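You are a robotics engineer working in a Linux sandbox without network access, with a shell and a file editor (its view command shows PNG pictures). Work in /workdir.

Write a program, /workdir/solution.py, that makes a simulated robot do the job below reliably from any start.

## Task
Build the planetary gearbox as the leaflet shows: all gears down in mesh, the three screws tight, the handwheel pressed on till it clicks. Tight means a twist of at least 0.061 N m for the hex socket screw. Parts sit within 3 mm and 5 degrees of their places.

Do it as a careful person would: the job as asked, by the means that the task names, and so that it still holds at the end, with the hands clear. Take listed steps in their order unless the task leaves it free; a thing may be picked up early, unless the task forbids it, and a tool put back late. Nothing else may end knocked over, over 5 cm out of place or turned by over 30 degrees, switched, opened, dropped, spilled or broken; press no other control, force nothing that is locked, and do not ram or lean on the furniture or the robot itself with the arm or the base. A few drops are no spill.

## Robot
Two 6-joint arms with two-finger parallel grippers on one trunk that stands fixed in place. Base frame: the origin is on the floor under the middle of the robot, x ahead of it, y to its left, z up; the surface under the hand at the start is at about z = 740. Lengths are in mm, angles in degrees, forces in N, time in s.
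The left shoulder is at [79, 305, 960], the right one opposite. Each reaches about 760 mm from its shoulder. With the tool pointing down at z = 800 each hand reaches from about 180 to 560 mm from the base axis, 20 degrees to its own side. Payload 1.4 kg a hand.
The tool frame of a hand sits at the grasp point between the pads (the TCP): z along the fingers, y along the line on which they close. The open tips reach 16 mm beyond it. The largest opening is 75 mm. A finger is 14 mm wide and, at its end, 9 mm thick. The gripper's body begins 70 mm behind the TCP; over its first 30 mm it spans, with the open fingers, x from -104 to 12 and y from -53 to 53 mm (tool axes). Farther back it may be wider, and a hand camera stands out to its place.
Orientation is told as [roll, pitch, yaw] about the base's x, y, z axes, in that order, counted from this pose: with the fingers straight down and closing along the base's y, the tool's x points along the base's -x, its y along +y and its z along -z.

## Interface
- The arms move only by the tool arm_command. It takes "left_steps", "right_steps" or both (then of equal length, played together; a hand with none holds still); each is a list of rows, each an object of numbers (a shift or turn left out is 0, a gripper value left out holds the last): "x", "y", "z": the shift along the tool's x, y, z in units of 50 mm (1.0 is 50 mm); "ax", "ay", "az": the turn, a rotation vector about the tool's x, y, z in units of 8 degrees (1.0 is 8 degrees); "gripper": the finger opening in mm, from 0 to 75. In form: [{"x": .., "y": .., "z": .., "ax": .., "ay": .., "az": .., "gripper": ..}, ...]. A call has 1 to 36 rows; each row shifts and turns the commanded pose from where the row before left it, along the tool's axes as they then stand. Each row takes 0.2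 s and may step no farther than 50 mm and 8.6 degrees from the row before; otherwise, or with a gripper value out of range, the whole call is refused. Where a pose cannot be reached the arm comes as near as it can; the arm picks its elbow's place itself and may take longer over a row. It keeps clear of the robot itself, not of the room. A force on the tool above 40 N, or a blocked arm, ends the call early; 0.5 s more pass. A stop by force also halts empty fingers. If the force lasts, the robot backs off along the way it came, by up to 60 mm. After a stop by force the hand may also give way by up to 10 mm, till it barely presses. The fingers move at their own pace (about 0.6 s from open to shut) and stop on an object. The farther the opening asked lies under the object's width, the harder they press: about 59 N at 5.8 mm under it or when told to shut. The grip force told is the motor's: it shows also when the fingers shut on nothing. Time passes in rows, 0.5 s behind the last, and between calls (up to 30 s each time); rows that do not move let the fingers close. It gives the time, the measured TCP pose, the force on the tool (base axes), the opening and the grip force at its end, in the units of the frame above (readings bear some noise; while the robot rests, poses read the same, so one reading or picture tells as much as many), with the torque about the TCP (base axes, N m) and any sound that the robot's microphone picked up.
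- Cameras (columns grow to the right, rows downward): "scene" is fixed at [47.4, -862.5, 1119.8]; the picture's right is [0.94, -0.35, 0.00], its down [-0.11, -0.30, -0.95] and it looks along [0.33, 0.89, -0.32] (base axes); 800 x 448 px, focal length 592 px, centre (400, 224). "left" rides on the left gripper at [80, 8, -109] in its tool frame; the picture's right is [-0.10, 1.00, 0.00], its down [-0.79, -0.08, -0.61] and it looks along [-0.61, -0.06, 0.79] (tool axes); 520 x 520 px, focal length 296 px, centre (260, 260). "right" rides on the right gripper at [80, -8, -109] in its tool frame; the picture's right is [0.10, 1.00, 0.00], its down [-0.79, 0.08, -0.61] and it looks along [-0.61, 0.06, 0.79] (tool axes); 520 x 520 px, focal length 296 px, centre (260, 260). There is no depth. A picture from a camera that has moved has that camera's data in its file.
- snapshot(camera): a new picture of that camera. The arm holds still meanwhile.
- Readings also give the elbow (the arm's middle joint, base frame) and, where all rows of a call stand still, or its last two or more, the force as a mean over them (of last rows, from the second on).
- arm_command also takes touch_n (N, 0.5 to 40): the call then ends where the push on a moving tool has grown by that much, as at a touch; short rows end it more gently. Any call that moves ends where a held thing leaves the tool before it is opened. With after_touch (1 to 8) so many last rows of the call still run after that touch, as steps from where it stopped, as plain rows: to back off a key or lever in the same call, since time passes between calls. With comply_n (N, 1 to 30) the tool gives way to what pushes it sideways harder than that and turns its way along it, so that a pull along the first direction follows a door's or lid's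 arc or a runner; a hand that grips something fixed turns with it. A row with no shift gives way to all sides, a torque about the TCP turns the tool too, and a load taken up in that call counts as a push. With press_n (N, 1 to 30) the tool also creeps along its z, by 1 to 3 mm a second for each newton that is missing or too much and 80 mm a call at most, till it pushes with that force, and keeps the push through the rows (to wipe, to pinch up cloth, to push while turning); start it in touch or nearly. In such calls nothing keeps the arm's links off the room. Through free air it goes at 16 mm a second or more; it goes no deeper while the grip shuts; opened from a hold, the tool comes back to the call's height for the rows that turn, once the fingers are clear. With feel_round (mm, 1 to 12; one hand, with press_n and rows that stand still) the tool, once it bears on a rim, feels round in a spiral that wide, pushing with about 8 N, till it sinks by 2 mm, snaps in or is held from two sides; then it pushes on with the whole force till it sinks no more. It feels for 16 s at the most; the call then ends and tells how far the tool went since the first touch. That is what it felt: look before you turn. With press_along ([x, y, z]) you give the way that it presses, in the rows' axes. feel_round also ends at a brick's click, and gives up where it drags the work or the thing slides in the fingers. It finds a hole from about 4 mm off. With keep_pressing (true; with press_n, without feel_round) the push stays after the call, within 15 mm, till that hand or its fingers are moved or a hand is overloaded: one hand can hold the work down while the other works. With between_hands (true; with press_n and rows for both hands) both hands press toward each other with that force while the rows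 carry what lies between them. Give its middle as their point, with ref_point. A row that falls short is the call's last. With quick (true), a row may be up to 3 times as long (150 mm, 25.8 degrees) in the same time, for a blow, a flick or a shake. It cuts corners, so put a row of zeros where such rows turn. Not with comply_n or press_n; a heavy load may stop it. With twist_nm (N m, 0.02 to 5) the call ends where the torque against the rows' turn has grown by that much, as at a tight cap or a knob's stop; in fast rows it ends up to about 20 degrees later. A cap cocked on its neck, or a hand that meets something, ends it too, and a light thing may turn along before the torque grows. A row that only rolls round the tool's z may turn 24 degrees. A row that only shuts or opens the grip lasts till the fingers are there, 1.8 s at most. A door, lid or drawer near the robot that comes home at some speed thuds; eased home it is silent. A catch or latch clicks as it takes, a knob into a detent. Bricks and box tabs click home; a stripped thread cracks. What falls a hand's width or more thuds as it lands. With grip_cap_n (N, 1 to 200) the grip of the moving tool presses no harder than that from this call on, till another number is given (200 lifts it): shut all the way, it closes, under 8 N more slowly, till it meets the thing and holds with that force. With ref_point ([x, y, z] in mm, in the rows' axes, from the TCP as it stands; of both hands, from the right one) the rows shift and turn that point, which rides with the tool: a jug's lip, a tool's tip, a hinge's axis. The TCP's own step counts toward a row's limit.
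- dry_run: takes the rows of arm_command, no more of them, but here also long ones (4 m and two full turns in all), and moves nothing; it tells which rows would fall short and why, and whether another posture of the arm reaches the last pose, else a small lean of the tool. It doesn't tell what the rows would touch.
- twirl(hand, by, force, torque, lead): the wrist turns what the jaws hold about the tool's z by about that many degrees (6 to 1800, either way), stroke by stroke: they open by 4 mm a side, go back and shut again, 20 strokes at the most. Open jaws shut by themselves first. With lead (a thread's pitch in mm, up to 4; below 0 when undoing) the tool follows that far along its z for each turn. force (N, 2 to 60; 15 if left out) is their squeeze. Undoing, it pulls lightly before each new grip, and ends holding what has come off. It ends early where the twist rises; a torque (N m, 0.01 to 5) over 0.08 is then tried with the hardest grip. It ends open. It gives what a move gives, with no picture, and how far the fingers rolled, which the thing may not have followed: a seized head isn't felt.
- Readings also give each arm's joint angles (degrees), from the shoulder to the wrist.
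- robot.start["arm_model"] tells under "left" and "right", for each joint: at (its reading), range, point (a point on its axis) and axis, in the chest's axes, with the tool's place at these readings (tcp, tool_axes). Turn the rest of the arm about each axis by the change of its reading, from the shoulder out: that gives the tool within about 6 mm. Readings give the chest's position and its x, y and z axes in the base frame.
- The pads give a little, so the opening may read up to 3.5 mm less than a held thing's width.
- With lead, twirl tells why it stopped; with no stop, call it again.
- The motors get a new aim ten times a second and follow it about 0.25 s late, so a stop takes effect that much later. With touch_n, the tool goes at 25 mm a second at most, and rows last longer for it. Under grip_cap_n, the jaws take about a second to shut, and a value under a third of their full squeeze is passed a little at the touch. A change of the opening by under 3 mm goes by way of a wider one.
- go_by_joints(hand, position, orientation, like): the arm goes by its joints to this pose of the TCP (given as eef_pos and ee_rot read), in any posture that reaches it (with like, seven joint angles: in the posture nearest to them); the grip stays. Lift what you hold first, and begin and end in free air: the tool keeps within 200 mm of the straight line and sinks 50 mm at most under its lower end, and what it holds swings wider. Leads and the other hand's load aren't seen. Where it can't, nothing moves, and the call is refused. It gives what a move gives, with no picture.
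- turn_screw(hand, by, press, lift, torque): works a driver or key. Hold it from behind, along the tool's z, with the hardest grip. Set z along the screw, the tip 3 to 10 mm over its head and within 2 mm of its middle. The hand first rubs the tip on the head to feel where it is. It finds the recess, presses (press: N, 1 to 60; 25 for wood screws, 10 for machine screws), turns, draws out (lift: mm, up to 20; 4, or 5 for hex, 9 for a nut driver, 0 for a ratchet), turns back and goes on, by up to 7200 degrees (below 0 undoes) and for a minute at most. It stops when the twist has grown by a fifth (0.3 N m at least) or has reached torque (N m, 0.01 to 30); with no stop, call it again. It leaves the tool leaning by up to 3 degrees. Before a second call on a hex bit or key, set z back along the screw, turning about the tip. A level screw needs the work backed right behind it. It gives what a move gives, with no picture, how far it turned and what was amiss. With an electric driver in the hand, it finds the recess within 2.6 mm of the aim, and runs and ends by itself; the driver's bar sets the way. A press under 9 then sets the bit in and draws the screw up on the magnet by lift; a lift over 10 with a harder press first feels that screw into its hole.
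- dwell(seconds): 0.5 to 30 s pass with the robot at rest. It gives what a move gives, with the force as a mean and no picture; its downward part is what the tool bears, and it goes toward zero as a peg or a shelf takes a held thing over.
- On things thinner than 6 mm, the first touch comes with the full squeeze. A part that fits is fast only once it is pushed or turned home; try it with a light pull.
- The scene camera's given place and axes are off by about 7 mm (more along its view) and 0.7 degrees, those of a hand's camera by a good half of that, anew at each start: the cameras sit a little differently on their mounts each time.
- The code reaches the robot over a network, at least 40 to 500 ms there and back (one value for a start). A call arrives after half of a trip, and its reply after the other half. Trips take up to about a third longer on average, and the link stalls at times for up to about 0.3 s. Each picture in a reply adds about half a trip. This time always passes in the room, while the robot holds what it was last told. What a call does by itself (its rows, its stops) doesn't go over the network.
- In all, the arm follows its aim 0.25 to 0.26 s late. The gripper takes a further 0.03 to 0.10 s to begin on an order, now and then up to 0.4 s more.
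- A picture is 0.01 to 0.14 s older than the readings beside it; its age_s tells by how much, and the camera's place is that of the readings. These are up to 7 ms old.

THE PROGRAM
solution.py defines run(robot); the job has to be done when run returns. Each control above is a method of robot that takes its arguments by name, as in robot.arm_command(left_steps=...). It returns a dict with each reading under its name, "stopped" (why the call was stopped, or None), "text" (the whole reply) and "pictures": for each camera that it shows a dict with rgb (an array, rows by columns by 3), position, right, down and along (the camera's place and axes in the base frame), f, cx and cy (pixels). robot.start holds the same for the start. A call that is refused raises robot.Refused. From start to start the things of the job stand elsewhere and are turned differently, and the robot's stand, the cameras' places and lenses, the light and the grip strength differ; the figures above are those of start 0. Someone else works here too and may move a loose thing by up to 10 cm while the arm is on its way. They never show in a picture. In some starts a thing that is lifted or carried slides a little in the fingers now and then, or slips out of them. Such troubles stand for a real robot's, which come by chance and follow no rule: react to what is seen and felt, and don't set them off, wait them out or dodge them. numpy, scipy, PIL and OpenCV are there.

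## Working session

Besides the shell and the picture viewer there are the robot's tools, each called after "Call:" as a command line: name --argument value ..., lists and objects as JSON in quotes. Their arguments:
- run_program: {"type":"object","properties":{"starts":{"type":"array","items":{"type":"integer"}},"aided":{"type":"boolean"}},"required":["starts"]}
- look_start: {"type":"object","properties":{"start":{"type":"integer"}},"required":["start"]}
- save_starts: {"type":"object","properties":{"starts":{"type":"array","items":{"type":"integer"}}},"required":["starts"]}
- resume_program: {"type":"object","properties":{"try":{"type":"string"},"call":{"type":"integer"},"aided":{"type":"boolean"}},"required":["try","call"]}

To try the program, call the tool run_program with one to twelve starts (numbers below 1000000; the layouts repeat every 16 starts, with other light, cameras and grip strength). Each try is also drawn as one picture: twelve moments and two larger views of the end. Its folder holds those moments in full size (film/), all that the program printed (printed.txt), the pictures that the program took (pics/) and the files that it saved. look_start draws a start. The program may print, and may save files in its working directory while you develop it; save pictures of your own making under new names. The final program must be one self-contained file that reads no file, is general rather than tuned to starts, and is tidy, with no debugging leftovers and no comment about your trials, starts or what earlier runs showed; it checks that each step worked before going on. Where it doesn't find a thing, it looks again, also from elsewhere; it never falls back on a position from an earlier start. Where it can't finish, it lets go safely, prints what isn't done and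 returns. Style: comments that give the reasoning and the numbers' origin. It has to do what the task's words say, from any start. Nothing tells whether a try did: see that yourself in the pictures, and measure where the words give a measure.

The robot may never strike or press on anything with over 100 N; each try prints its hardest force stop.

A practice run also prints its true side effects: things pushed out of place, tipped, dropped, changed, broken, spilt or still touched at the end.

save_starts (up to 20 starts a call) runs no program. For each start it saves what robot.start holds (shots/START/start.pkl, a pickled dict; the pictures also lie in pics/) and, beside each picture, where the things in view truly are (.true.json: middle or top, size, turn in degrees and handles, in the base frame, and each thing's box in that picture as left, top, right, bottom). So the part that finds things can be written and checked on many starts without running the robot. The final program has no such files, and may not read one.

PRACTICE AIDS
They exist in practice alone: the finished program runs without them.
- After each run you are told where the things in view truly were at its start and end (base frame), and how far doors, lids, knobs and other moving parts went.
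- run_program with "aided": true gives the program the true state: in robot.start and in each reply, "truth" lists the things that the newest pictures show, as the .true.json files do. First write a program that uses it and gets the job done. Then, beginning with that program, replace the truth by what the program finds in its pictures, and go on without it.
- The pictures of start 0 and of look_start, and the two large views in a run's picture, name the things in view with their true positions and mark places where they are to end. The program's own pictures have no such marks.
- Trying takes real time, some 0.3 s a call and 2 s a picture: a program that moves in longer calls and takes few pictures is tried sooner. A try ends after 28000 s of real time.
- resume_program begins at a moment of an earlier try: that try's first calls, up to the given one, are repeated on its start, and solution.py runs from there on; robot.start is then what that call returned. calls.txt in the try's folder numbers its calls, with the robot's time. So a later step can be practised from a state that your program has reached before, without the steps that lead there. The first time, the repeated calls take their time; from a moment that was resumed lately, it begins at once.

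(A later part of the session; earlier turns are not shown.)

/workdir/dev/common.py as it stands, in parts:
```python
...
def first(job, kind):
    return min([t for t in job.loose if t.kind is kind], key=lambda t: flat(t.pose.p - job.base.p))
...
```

```bash
cd /workdir; grep -v '#' runs/022_start65/log.txt | sed -n '/== screw/,$p' | cut -c1-150 | grep -v '^ base\|^ keeper' | awk '/stroke [3-8] /{skip=1} /stroke 9 /{skip=0} !skip || /stroke/'
```

```text
== screw [533.5 -127.4 740.0] direct right 0 0.34 0.36 0.70 3.36 t 220.10
 refind screw [2.8 0.1 0.0] 0.00 0.83 1.00
 touch [0.3 0.1 1.2] [0.2 -0.2 -0.4] [1.4 0.0 4.2]
 refind screw [0.2 -0.8 0.0] 0.00 0.84 1.00
 at grasp [-0.9 -0.3 10.3]
 at grasp [-0.2 -0.2 -0.6]
 shut 6.90 [-0.0 0.3 0.1]
 held [-0.9 -0.4 26.2] [-1.0 -0.1 0.0] 0.00 0.97 0.54 6.90
 held [-1.0 0.1 26.2] [-0.1 0.5 -0.0] 0.00 0.94 0.55 6.90
 @ trial [1.1 -0.7 43.8 -0.2 -0.3 0.1] [0.4 0.6 0.5 -0.4 0.0 0.0]
 held [-1.0 -0.5 26.2] [-0.1 -0.6 0.0] 0.00 0.96 0.54 6.90
 @ seen [0.9 -1.8 44.6 -0.2 -0.1 0.2]
 @ in [-0.6 0.2 30.1 -0.0 -0.1 0.1] [-0.2 0.1 0.7] aside [0.0 0.0 0.0] 0 0
 @ on [-0.4 0.2 28.1 0.1 -0.0 0.1] [3.3 0.5 11.2]
 @ down [0.0 0.2 28.8 0.3 0.0 0.1] [3.3 0.5 11.2]
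 strokes 0 210 93.98
   turn -56.00 [-0.3 -0.1 -0.9] lag [-0.4 1.3 1.8 -1.2 0.7 0.5] [5.1 1.6 5.6] -0.06 -0.01 0.06 7.70 13.40
   turn -105.00 [-1.5 2.1 -2.2] lag [-0.1 1.0 2.0 -0.4 1.4 0.6] [1.6 0.1 7.6] -0.04 -0.06 0.03 7.70 13.70
 stroke 0 cap 12 base turned 0.62 head 2.74 0.94 t 269.30
  regrip [-0.9 1.0 0.4] [0.3 0.6 0.4 -0.4 0.0 0.0] t 276.30
   turn -56.00 [0.1 -0.7 -0.2] lag [-0.5 2.7 0.5 -0.6 -1.0 1.0] [-1.2 -1.8 6.1] 0.00 0.04 0.04 7.40 10.40
   turn -112.00 [-0.7 -1.9 0.0] lag [-0.4 1.3 1.9 -2.0 -0.2 0.9] [1.8 1.9 6.8] 0.01 -0.01 0.03 7.50 10.90
   turn -168.00 [-0.8 -1.2 -0.7] lag [-0.3 1.1 2.1 -1.5 0.9 0.8] [2.1 0.6 7.1] 0.00 -0.13 0.08 7.50 10.80
   turn -203.00 [-2.0 0.7 -0.8] lag [0.0 1.6 1.2 0.1 1.0 0.7] [3.7 0.0 7.8] -0.14 0.06 0.08 7.50 10.90
 stroke 1 cap 12 base turned 0.27 head 2.44 0.92 t 289.20
  regrip [-0.6 -0.3 -0.2] [0.3 0.6 0.4 -0.3 0.0 0.0] t 296.60
   turn -56.00 [1.0 1.0 -0.4] lag [-0.6 2.8 0.5 -0.0 -0.9 0.5] [-2.2 -0.9 7.3] -0.02 0.06 0.02 7.10 35.60
   turn -112.00 [2.9 -0.5 -0.5] lag [-0.3 1.5 1.4 -0.7 -0.1 0.6] [-1.0 -0.8 6.1] -0.05 -0.06 0.02 7.10 36.20
   turn -168.00 [2.0 -1.5 -0.9] lag [-0.3 1.3 1.8 -0.7 0.4 0.4] [4.0 -0.2 7.6] 0.05 -0.03 0.05 7.10 34.60
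   turn -203.00 [0.7 -1.6 -1.8] lag [0.3 1.2 1.7 -0.0 0.4 0.8] [1.8 -1.4 8.5] -0.07 -0.14 0.02 7.10 35.80
 stroke 2 cap 12 base turned -0.04 head 2.34 0.93 t 309.70
  regrip [0.4 0.2 -0.4] [0.3 0.7 0.3 -0.3 0.0 0.0] t 317.00
   turn -56.00 [-0.7 -1.7 -0.6] lag [-0.4 2.5 0.8 -1.1 -1.1 1.0] [-2.9 -2.0 6.1] 0.04 -0.04 0.10 8.00 8.30
   turn -112.00 [-2.5 -2.1 -0.3] lag [-0.4 1.6 1.2 -1.7 -0.0 0.8] [3.2 1.3 6.4] 0.01 -0.06 0.05 8.10 9.00
   turn -168.00 [-1.6 0.1 -0.9] lag [-0.4 1.2 1.8 -1.2 1.0 0.5] [2.0 1.0 7.8] -0.04 -0.12 0.10 7.70 10.00
   turn -203.00 [-1.1 1.7 -1.2] lag [-0.0 1.4 1.5 0.2 1.1 0.8] [1.0 0.7 7.6] -0.06 -0.06 0.01 7.70 9.10
 stroke 3 cap 12 base turned -0.25 head 1.50 0.94 t 330.00
 stroke 4 cap 12 base turned 0.17 head 1.29 0.94 t 350.60
 stroke 5 cap 12 base turned 0.05 head 1.21 0.93 t 371.30
 stroke 6 cap 12 base turned -0.25 head 0.83 0.94 t 391.90
 stroke 7 cap 12 base turned -0.56 head 0.32 0.95 t 412.20
 stroke 8 cap 12 base turned 0.03 head 0.08 0.95 t 432.70
 stroke 9 cap 12 base turned 0.07 head 0.13 0.93 t 453.20
  regrip [0.6 0.5 -0.4] [0.4 0.7 0.3 -0.4 0.0 0.0] t 460.50
   turn -56.00 [0.0 -2.0 -0.7] lag [-0.4 2.7 0.4 -0.6 -1.0 1.4] [-2.1 -0.8 7.9] 0.03 0.03 0.10 7.40 10.40
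   turn -112.00 [-2.8 -2.6 -0.6] lag [-0.4 1.1 1.9 -2.5 -0.1 1.0] [-1.2 0.0 5.8] 0.04 -0.07 0.05 7.40 11.40
  cut stopped in row 8 (right hand): the held thing left the tool; the commanded pose is now the measured one 
   turn -168.00 [-6.7 4.5 -0.4] lag [0.0 0.0 0.0 0.0 0.0 0.0] [-0.2 0.1 1.3] 0.03 0.03 0.00 0.00 3.40
   turn -203.00 [-3.9 5.6 -1.3] lag [-0.1 1.3 1.3 0.2 2.4 0.7] [2.7 2.0 5.5] -0.05 -0.09 0.07 0.00 2.80
 stroke 10 cap 12 base turned -1.03 head -0.79 0.95 t 474.50
  regrip [-0.4 -0.0 0.1] [0.4 0.7 0.3 -0.4 0.0 0.0] t 481.90
   turn -56.00 [-1.2 -0.7 -0.3] lag [-0.6 2.6 0.6 -1.0 -1.1 1.9] [-2.1 -1.9 7.1] 0.09 0.05 0.24 7.00 40.80
   turn -112.00 [-3.9 -0.8 -0.3] lag [-0.6 1.3 1.5 -2.2 0.2 1.5] [2.4 1.1 8.1] 0.07 -0.06 0.16 6.60 39.20
   turn -168.00 [-1.3 0.8 -0.8] lag [-0.5 1.4 1.6 -0.8 1.1 0.9] [4.7 2.1 5.9] -0.08 -0.02 0.10 6.60 39.30
   turn -203.00 [-1.4 1.1 -1.4] lag [-0.1 1.2 1.8 -0.2 0.7 1.5] [0.6 -0.7 7.8] -0.03 -0.06 0.17 6.90 40.90
 stroke 11 cap 12 base turned -4.50 head 0.85 0.93 t 494.80
  regrip [-0.0 -1.0 -1.1] [0.4 0.6 0.6 -0.7 0.0 0.0] t 502.30
   turn -56.00 [-0.1 -0.7 0.1] lag [-0.6 2.7 0.5 -0.7 -1.3 1.5] [-2.4 -1.3 6.5] 0.06 0.08 0.16 7.00 42.00
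   turn -112.00 [-1.4 -3.2 -0.2] lag [-0.3 1.4 1.5 -1.9 -0.2 1.2] [0.0 -0.6 8.1] 0.08 -0.07 0.08 7.00 41.80
   turn -168.00 [-3.4 -1.3 -0.7] lag [-0.4 1.2 1.8 -1.6 1.0 1.7] [1.6 -0.3 7.8] 0.05 -0.18 0.15 7.10 42.60
   turn -203.00 [-3.5 1.7 -0.9] lag [0.1 1.5 1.3 -0.1 1.5 1.5] [1.8 1.0 3.5] -0.08 -0.02 0.09 6.60 39.40
 stroke 12 cap 12 base turned 0.00 head -11.37 0.71 t 515.60
  regrip [0.3 -0.2 -3.9] [0.4 1.0 0.6 -0.9 0.0 0.0] t 522.80
  regrip [-0.8 0.6 -3.7] [0.4 1.2 0.8 -1.5 0.0 0.0] t 527.90
  regrip [-0.6 -0.4 -3.9] [0.3 1.3 1.2 -2.0 0.0 0.0] t 533.00
   turn -56.00 [2.6 -3.1 0.1] lag [-0.3 2.9 0.3 -0.2 -2.0 1.0] [-1.0 -0.9 6.4] -0.04 0.01 0.05 0.00 3.60
   turn -112.00 [1.0 -7.8 0.3] lag [-0.1 1.5 1.6 -2.0 -1.4 1.2] [3.1 0.8 6.5] -0.01 -0.01 0.07 0.00 3.90
   turn -168.00 [-4.0 -9.0 0.0] lag [-0.0 1.5 1.8 -2.5 -0.4 0.9] [1.0 -1.8 8.3] -0.01 -0.06 0.03 0.00 3.00
   turn -203.00 [-6.5 -6.8 -0.3] lag [0.4 1.7 1.5 -1.9 0.3 0.8] [1.3 -1.4 7.8] -0.02 -0.07 0.06 0.00 3.80
 stroke 13 cap 12 base turned 0.00 head -11.67 0.63 t 546.30
  regrip [1.1 -1.0 -3.5] [0.4 1.5 1.3 -2.2 0.0 0.0] t 554.00
  regrip [0.2 1.3 -1.7] [0.3 1.7 1.2 -2.3 0.0 0.0] t 559.40
  regrip [0.4 -0.6 -3.5] [0.3 1.8 1.4 -2.7 0.0 0.0] t 564.40
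   turn -56.00 [3.3 -2.9 0.7] lag [-0.3 2.9 0.4 -0.2 -2.1 0.7] [-0.5 -0.8 6.1] -0.01 -0.02 0.04 0.00 0.00
   turn -112.00 [1.5 -8.0 0.4] lag [-0.2 1.6 1.4 -1.8 -1.9 1.0] [3.0 0.8 7.1] -0.06 -0.02 0.06 0.00 0.00
   turn -168.00 [-2.7 -9.3 0.2] lag [-0.0 1.7 1.6 -2.1 -0.5 1.0] [2.7 -0.7 9.3] -0.02 -0.06 0.03 0.00 1.20
   turn -203.00 [-5.8 -8.8 -0.7] lag [0.5 1.8 1.5 -1.8 0.0 0.9] [1.7 -2.3 8.8] -0.02 -0.05 0.03 0.00 0.40
 stroke 14 cap 20 base turned 0.00 head -11.36 0.65 t 577.80
  regrip [2.1 -0.3 -3.4] [0.3 2.2 1.2 -2.6 0.0 0.0] t 585.30
  regrip [1.7 -0.0 -2.9] [0.3 2.3 1.4 -2.9 0.0 0.0] t 590.70
  regrip [1.2 0.1 -3.2] [0.2 2.4 1.6 -3.3 0.0 0.0] t 596.00
   turn -28.00 [1.9 -0.4 0.5] lag [-0.5 2.6 0.9 -0.5 -2.1 0.6] [-2.2 -1.5 6.8] -0.07 -0.05 0.02 0.20 39.70
 stroke 15 cap 30 base turned -0.00 head -3.79 0.73 t 602.00
  regrip [2.5 -1.0 -2.4] [0.3 2.6 1.6 -3.3 0.0 0.0] t 608.60
  regrip [2.3 0.3 -2.0] [0.2 2.8 1.4 -3.1 0.0 0.0] t 613.80
  regrip [2.6 -0.4 -2.2] [0.2 2.9 1.4 -3.1 0.0 0.0] t 619.10
   turn -28.00 [1.0 -0.7 0.7] lag [-0.5 2.7 0.7 -0.4 -2.2 0.4] [-0.4 -0.5 7.9] 0.02 0.00 0.02 0.00 39.00
 stroke 16 cap 59 base turned 0.00 head -2.27 0.66 t 624.70
  regrip [2.2 -0.2 -2.1] [0.1 2.9 1.6 -3.3 0.0 0.0] t 631.30
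  regrip [3.7 -0.6 -2.0] [0.2 2.9 1.7 -3.5 0.0 0.0] t 636.80
  regrip [6.8 -0.3 -2.1] [0.2 3.0 1.7 -3.4 0.0 0.0] t 642.20
   turn -28.00 [1.4 -1.5 0.8] lag [-0.4 2.6 0.8 -0.5 -2.3 0.7] [-2.4 -2.1 5.5] 0.00 0.01 0.07 0.00 38.10
 after sun gear [-1.7 -0.6 -0.0] -12.10 0.31 1.00
 after screw [-0.1 -3.5 0.0] -0.00 0.42 1.00
```

```bash
cd /workdir && for s in 71 59; do grep -v '#' runs/022_start$s/log.txt | sed -n '/== keeper/,$p' | cut -c1-150 | grep -v '^ base\|^ keeper\|refind\|held\|grasp' | python3 -c "
import sys,re
o=''
for l in sys.stdin:
    l=l.rstrip()
    if l.startswith('   turn'):
        w=l.replace('[',' ').replace(']',' ').split();o+=f' | {w[11]} {w[17]} F{float(w[19]):.0f}'
    elif l.startswith('  regrip'): o+=' '+l.split(']')[0][9:]+']'
    elif l.startswith(' stroke '): print(o);w=l.split();o=f'{w[1]} cap{w[3]} turned {w[6]} head {w[8]} {w[9]}'
    else: print(o) if o else 0;o='';print(l)
"; done
```

```text
== keeper [521.5 137.3 740.0] direct left 0 0.88 0.47 1.35 3.47 t 98.30
 touch [1.1 -1.0 -1.2] [-0.1 -0.3 0.3] [0.4 1.7 3.7]
 shut 15.00 [0.7 0.2 -0.2]
 @ trial [0.8 0.1 53.2 0.1 0.2 0.3] [0.4 0.8 0.2 -0.2 0.0 0.0]
 @ seen [0.1 0.4 54.6 0.2 0.2 0.3]
 @ in [-0.3 -0.0 27.4 0.1 -0.1 -0.1] [0.6 0.1 1.5] aside [0.0 0.0 0.0] 0 0
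 @ on [-0.5 -0.7 26.3 0.1 -0.1 -0.2] [-0.6 0.7 9.3]
 @ down [0.9 -0.4 27.3 0.4 -0.2 -0.2] [-0.6 0.7 9.3]
 after sun gear [9.7 -2.9 0.0] -7.50 -0.00 0.03
 after keeper [0.1 0.3 -0.0] 0.02 0.85 1.00
== screw [471.7 13.5 740.0] direct left 0 0.28 0.37 0.65 3.37 t 213.80
 touch [1.7 -0.1 0.6] [-0.3 -0.5 -0.2] [1.0 0.4 5.1]
 shut 7.30 [-0.1 0.3 -0.3]
 @ trial [1.4 -0.0 44.2 0.0 0.0 0.2] [0.3 0.6 0.5 -0.4 0.0 0.0]
 @ seen [1.2 0.3 45.3 -0.0 0.0 0.2]
 @ in [0.2 0.5 30.1 -0.0 -0.2 0.1] [1.6 -1.2 3.1] aside [0.0 0.0 0.0] 0 0
 @ on [-0.1 0.3 28.6 -0.1 -0.1 -0.1] [-0.7 0.4 9.2]
 @ down [-1.3 0.4 30.1 -0.3 -0.1 0.1] [-0.7 0.4 9.2]
 strokes 0 224 109.12
 | -0.7 0.01 F13 | -0.6 0.00 F13
0 cap12 turned 0.11 head 1.80 0.91 [-1.0 0.3 -0.1] | -0.8 0.04 F35 | -0.4 0.02 F34 | -0.5 0.03 F34 | -1.0 0.09 F34
1 cap12 turned -0.34 head 1.45 0.89 [0.3 0.8 -0.8] | -1.0 0.12 F10 | -1.0 0.08 F10 | -0.6 0.07 F10 | -0.7 0.06 F10
2 cap12 turned -0.71 head 0.61 0.93 [0.8 0.6 -0.6] | -1.1 0.13 F11 | -1.0 0.07 F11 | -0.9 0.08 F11 | -0.7 0.05 F12
3 cap12 turned -0.41 head 0.23 0.92 [-1.1 -1.3 0.8] | -1.9 0.22 F37 | -1.1 0.12 F36 | -1.3 0.04 F36 | -1.7 0.29 F35
4 cap12 turned 0.07 head 0.55 0.96 [0.4 0.2 -0.3] | -0.9 0.09 F40 | -1.4 0.17 F39 | -1.0 0.03 F39 | -0.7 0.04 F39
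5 cap12 turned -1.50 head 0.39 0.93 [0.9 -0.3 -0.8] | -0.9 0.10 F8 | -0.5 0.09 F9 | -0.6 0.06 F9 | -0.9 0.07 F10
6 cap12 turned -0.64 head -0.90 0.94 [-0.4 -1.5 0.3] | -0.9 0.07 F11 | -0.8 0.02 F10 | -0.5 0.07 F11 | -0.6 0.14 F11
7 cap12 turned 0.15 head -0.52 0.96 [0.9 0.3 -0.1] | -1.2 0.16 F38 | -0.6 0.06 F37 | -0.7 0.07 F36 | -0.2 0.05 F36
8 cap12 turned -1.09 head -1.06 0.94 [0.7 0.1 0.2] | -1.1 0.14 F10 | -1.0 0.08 F10 | -1.2 0.11 F10 | -0.9 0.13 F9
9 cap12 turned 0.23 head -0.59 0.97 [-1.4 0.3 0.2] | -1.7 0.18 F37 | -0.8 0.08 F37 | -1.8 0.16 F38 | -1.2 0.18 F37
10 cap12 turned -4.50 head 1.51 0.94 [-0.1 0.2 -0.3] | -1.3 0.08 F10 | -1.0 0.07 F10 | -0.9 0.11 F9 | 0.0 -0.04 F0
11 cap12 turned -2.78 head -1.70 0.94 [-0.1 0.4 -0.8] | -1.1 0.13 F40 | -1.2 0.17 F40 | -1.6 0.17 F40 | -1.5 0.23 F38
12 cap12 turned 0.00 head -1.81 0.97 [-0.2 -0.6 -0.9] | -1.0 0.12 F37 | -1.2 0.16 F37 | -1.5 0.18 F37 | -1.4 0.23 F35
13 cap12 turned -0.21 head -1.00 0.96 [-0.1 0.0 -0.4] | -1.1 0.12 F38 | -1.5 0.16 F37 | -1.3 0.17 F37 | -1.5 0.17 F34
14 cap20 turned -0.02 head -0.62 0.94 [0.6 1.0 -0.8] | -1.4 0.20 F38
15 cap30 turned -2.80 head -0.19 0.96 [-0.2 -1.0 -1.6] [0.1 -0.7 -1.5] [0.1 0.3 -1.5] | -0.6 0.03 F31
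16 cap59 turned -0.05 head -0.47 0.94 [-0.1 -0.4 -1.4] [-0.2 0.4 -1.3] [0.2 -0.2 -1.2] | -0.0 0.00 F51
 after sun gear [-0.6 -0.3 -0.0] -7.81 0.34 1.00
 after screw [-2.6 0.3 0.0] 0.00 0.96 1.00
== keeper [580.0 68.8 740.0] relay left 28 0.03 0.55 inf 4.83 t 107.60
 touch [0.9 0.1 -0.4] [0.0 -0.0 -0.0] [0.6 0.0 2.7]
 shut 15.00 [-2.2 1.3 1.5]
 put down [-0.2 0.1 -2.0] [-1.6 0.8 4.5]
== keeper [459.8 270.1 740.0] direct left 0 0.00 0.55 0.55 6.55 t 222.80
 touch [1.2 -0.1 -2.3] [0.1 -0.2 -0.1] [-0.2 0.7 3.2]
 shut 14.80 [-0.7 0.4 0.2]
 @ trial [0.3 -0.2 53.9 -0.1 0.4 -0.3] [0.4 0.9 0.1 -0.2 0.0 0.0]
 @ seen [0.8 1.1 54.5 -0.0 0.3 -0.3]
 @ in [-0.2 0.4 25.9 -0.1 0.4 -0.2] [0.0 0.6 3.9] aside [0.0 0.0 0.0] 0 0
 @ on [-0.6 0.6 24.9 -0.1 0.4 -0.1] [3.9 -2.6 9.2]
 @ down [0.3 0.6 26.2 -0.2 0.6 -0.2] [3.9 -2.6 9.2]
 after sun gear [1.4 -0.2 0.0] 4.27 0.36 1.00
 after keeper [-0.7 0.2 0.0] -0.05 0.85 1.00
== screw [500.1 100.1 740.0] direct left 0 0.10 0.35 0.46 3.35 t 264.90
 touch [-0.0 -0.6 -1.7] [-0.2 -0.4 -0.3] [-0.4 1.3 2.9]
 shut 6.70 [0.8 0.7 0.6]
 @ trial [0.6 -0.6 44.8 0.2 0.1 0.1] [0.3 0.7 0.4 -0.4 0.0 0.0]
 @ seen [0.9 -0.1 45.4 -0.0 0.1 0.1]
 @ in [-0.3 0.7 28.8 0.1 -0.2 0.1] [1.1 -0.6 -0.2] aside [0.0 0.0 0.0] 0 0
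 @ on [-1.4 1.1 26.9 0.0 -0.4 0.2] [-1.8 2.6 8.8]
 @ down [-0.7 1.9 28.2 -1.0 -0.4 0.2] [-1.8 2.6 8.8]
 strokes 7 224 111.36
 | -0.5 0.03 F14 | -0.5 0.04 F14
0 cap12 turned -0.72 head 1.92 0.95 [-0.1 0.1 0.5] | -0.5 0.05 F9 | -0.7 0.05 F8 | -0.7 0.10 F8 | -2.0 0.22 F42
1 cap12 turned -0.00 head -0.81 0.89 [-0.3 -0.9 -0.3] | -0.3 0.03 F39 | -0.4 0.05 F38 | -0.8 0.04 F38 | -1.5 0.17 F38
2 cap12 turned -0.00 head -1.26 0.91 [-0.2 0.5 0.4] | -0.5 0.03 F8 | -0.3 0.07 F8 | -0.6 0.09 F8 | -1.1 0.11 F10
3 cap12 turned 0.00 head -1.71 0.91 [-0.0 0.6 -0.4] | -0.5 0.05 F40 | -0.4 0.03 F40 | -0.5 0.01 F40 | -1.1 0.13 F40
4 cap12 turned 0.00 head -1.77 0.92 [0.2 -0.6 0.2] | -0.4 0.04 F20 | -0.1 0.08 F20 | -0.2 0.03 F21 | -1.1 0.08 F21
5 cap12 turned 0.00 head -2.16 0.91 [-0.3 -0.8 -0.6] | -0.4 -0.02 F39 | -0.5 0.01 F39 | -0.5 0.05 F39 | -0.9 0.16 F40
6 cap12 turned 0.00 head -2.34 0.93 [0.6 0.0 0.1] | -0.6 0.05 F44 | -0.6 0.05 F43 | -0.7 0.04 F43 | -0.7 0.03 F44
7 cap12 turned 0.00 head -3.16 0.92 [0.5 -0.0 -0.2] | -0.3 0.04 F14 | -0.5 0.05 F14 | -0.6 0.07 F11 | -0.9 0.13 F14
8 cap12 turned -0.00 head -3.70 0.91 [-0.3 0.5 -0.1] | -0.7 0.05 F12 | -0.9 0.07 F14 | -0.6 0.05 F14 | -1.2 0.13 F11
9 cap12 turned 0.00 head -4.42 0.92 [0.4 0.3 0.5] | -1.3 0.19 F43 | -1.1 0.14 F42 | -1.0 0.05 F41 | -1.9 0.23 F43
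10 cap12 turned -0.00 head 4.37 0.79 [-0.1 -0.3 0.0] | -0.2 0.04 F0 | -0.4 0.02 F0 | -0.7 0.12 F0 | -1.2 0.09 F0
11 cap12 turned 0.00 head 3.82 0.35 [0.3 -0.1 -0.3] | -0.7 0.07 F10 | -0.7 0.06 F10 | -0.4 0.09 F9 | -0.2 0.05 F10
12 cap12 turned -0.00 head 7.25 0.30 [-0.4 -0.5 -0.6] | -0.1 0.03 F0 | -0.1 0.04 F0 | -0.4 0.04 F0 | -0.6 0.08 F0
13 cap12 turned 0.00 head 4.85 0.15 [0.8 0.3 0.1] | -0.8 0.09 F6 | -0.9 0.10 F5 | -0.4 0.03 F5 | -0.8 0.02 F6
14 cap20 turned -0.00 head -8.98 0.71 [0.2 -0.1 -1.8] [0.2 0.0 -1.6] [-0.4 -0.3 -1.3] | -0.4 0.04 F44
15 cap30 turned 0.00 head 9.30 0.86 [0.5 0.4 -0.5] | -0.6 0.05 F32
16 cap59 turned 0.00 head 9.12 0.84 [0.2 0.4 -0.8] | -0.5 0.09 F43
 after sun gear [-3.8 1.3 0.0] -14.49 0.32 1.00
 after screw [5.5 -3.6 0.0] 0.00 0.91 1.00
```

```bash
cd /workdir && grep -v '#' runs/022_start68/log.txt | sed -n '/== screw/,$p' | cut -c1-150 | grep -v '^ *File\|^    '; grep stock runs/022_start68/log.txt | grep screw
```

```text
== screw [443.8 -46.6 740.0] direct right 0 0.00 0.35 0.36 3.35 t 239.70
 refind screw [-17.3 10.9 0.0] 0.00 0.51 1.00
Traceback (most recent call last):
<run_path>.Missing: the screw was lost from sight

stock screw [519.0 -219.5 740.0] 4.90
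stock screw [354.1 -340.1 740.0] 2.78
stock screw [443.8 -46.6 740.0] 2.73
```

```bash
cd /workdir
grep -v '#' runs/022_start68/log.txt | sed -n '/== keeper/,/== screw/p' | cut -c1-150 | head -8; ls runs/022_start68/film; grep '#' runs/022_start68/log.txt | tr -d '\n'; cd dev; python3 sn.py 022_start68 330 420 3 7 8 9 10 13 14
```

```text
== keeper [471.5 -29.5 740.0] direct right 0 0.32 0.52 0.84 3.52 t 191.00
 refind keeper [4.4 -1.0 0.0] -0.81 0.92 1.00
 touch [2.2 0.0 3.9] [0.1 -0.2 -0.1] [-0.8 -1.4 6.2]
 refind keeper [-1.3 0.6 0.0] -0.06 0.89 1.00
 at grasp [-2.7 2.3 0.7]
 at grasp [0.3 1.2 -2.0]
 shut 14.60 [0.5 1.1 -1.6]
 held [22.7 -0.1 18.3] [0.2 1.1 0.0] -0.01 0.87 0.93 14.60
00_0s.png
01_19s.png
02_34s.png
03_52s.png
04_63s.png
05_88s.png
06_98s.png
07_145s.png
08_164s.png
09_193s.png
10_216s.png
11_248s.png
   # 0 find   # 1 find   # 2 held   # 3 held   # 4 held   # 5 held   # 6 after   # 7 find   # 8 find   # 9 held   # 10 held   # 11 held   # 12 held   # 13 after   # 14 find
```

View /workdir/view/a.png

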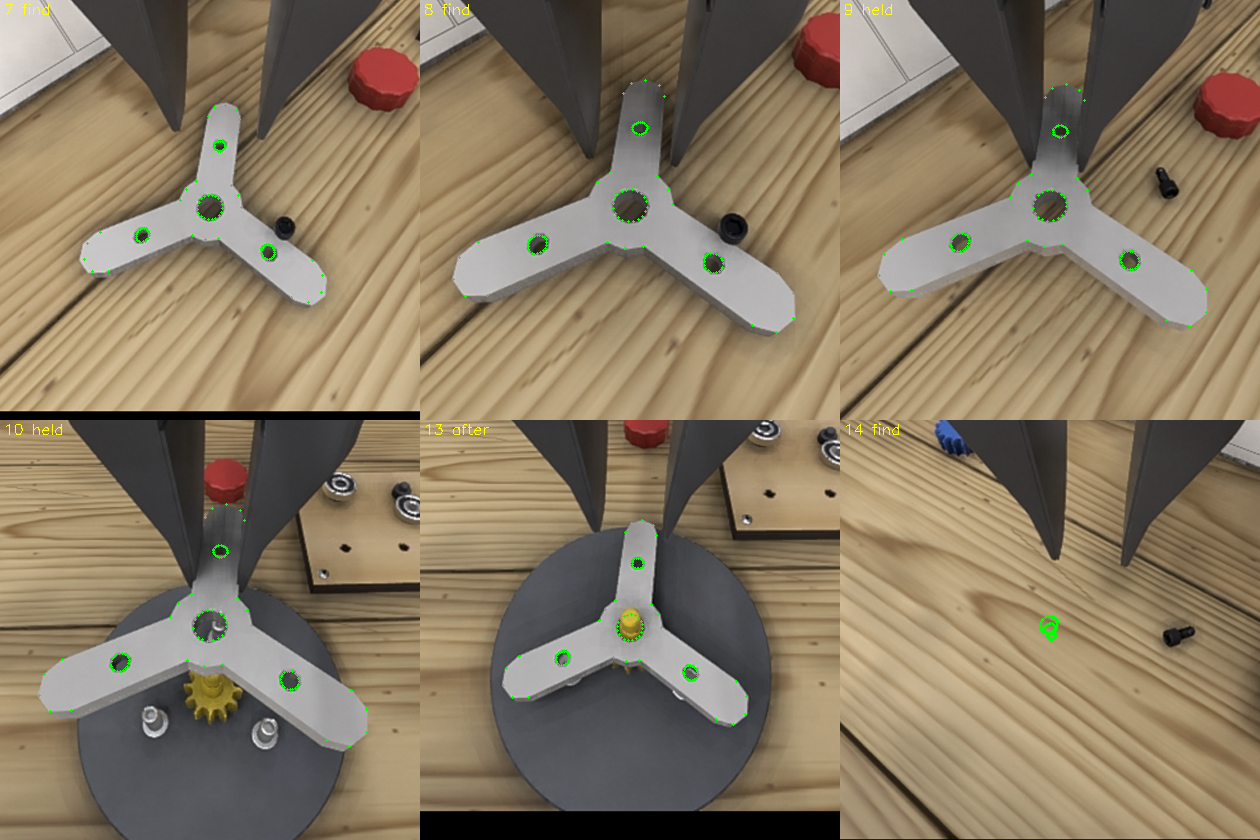

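```bash
cd /workdir && grep -v 'turn \|regrip' runs/022_start59/log.txt | sed -n '/strokes/,$p' | cut -c1-110 | head -22; cd dev; python3 sn.py 022_start59 520 420 3 24 25 26 27 34 35
```

```text
 strokes 7 224 111.36
 base [1.7 1.1 1.0] 0.00 [0.2 -0.2] 79 0
 keeper [-0.3 -0.5 26.5] -0.73 0.60 0.87
   # 24 head
 stroke 0 cap 12 base turned -0.72 head 1.92 0.95 t 316.00
 base [-1.4 0.2 0.0] -0.00 [0.6 -0.3] 76 0
 keeper [-0.8 3.6 26.5] -4.50 0.48 0.85
   # 25 head
 stroke 1 cap 12 base turned -0.00 head -0.81 0.89 t 336.70
 base [-0.7 0.2 -0.2] -0.00 [0.6 -0.3] 78 0
 keeper [-0.3 4.1 26.5] -4.50 0.43 0.83
   # 26 head
 stroke 2 cap 12 base turned -0.00 head -1.26 0.91 t 358.50
 base [0.7 0.3 -0.1] 0.00 [0.6 -0.3] 77 0
 keeper [-0.7 3.9 26.5] -4.50 0.46 0.85
   # 27 head
 stroke 3 cap 12 base turned 0.00 head -1.71 0.91 t 379.30
 base [-0.6 -0.3 0.3] 0.00 [0.5 -0.3] 79 0
 keeper [-1.0 3.3 26.5] -4.50 0.47 0.85
   # 28 head
 stroke 4 cap 12 base turned 0.00 head -1.77 0.92 t 401.20
 base [0.2 -0.0 -0.1] 0.00 [0.5 -0.3] 79 0
```

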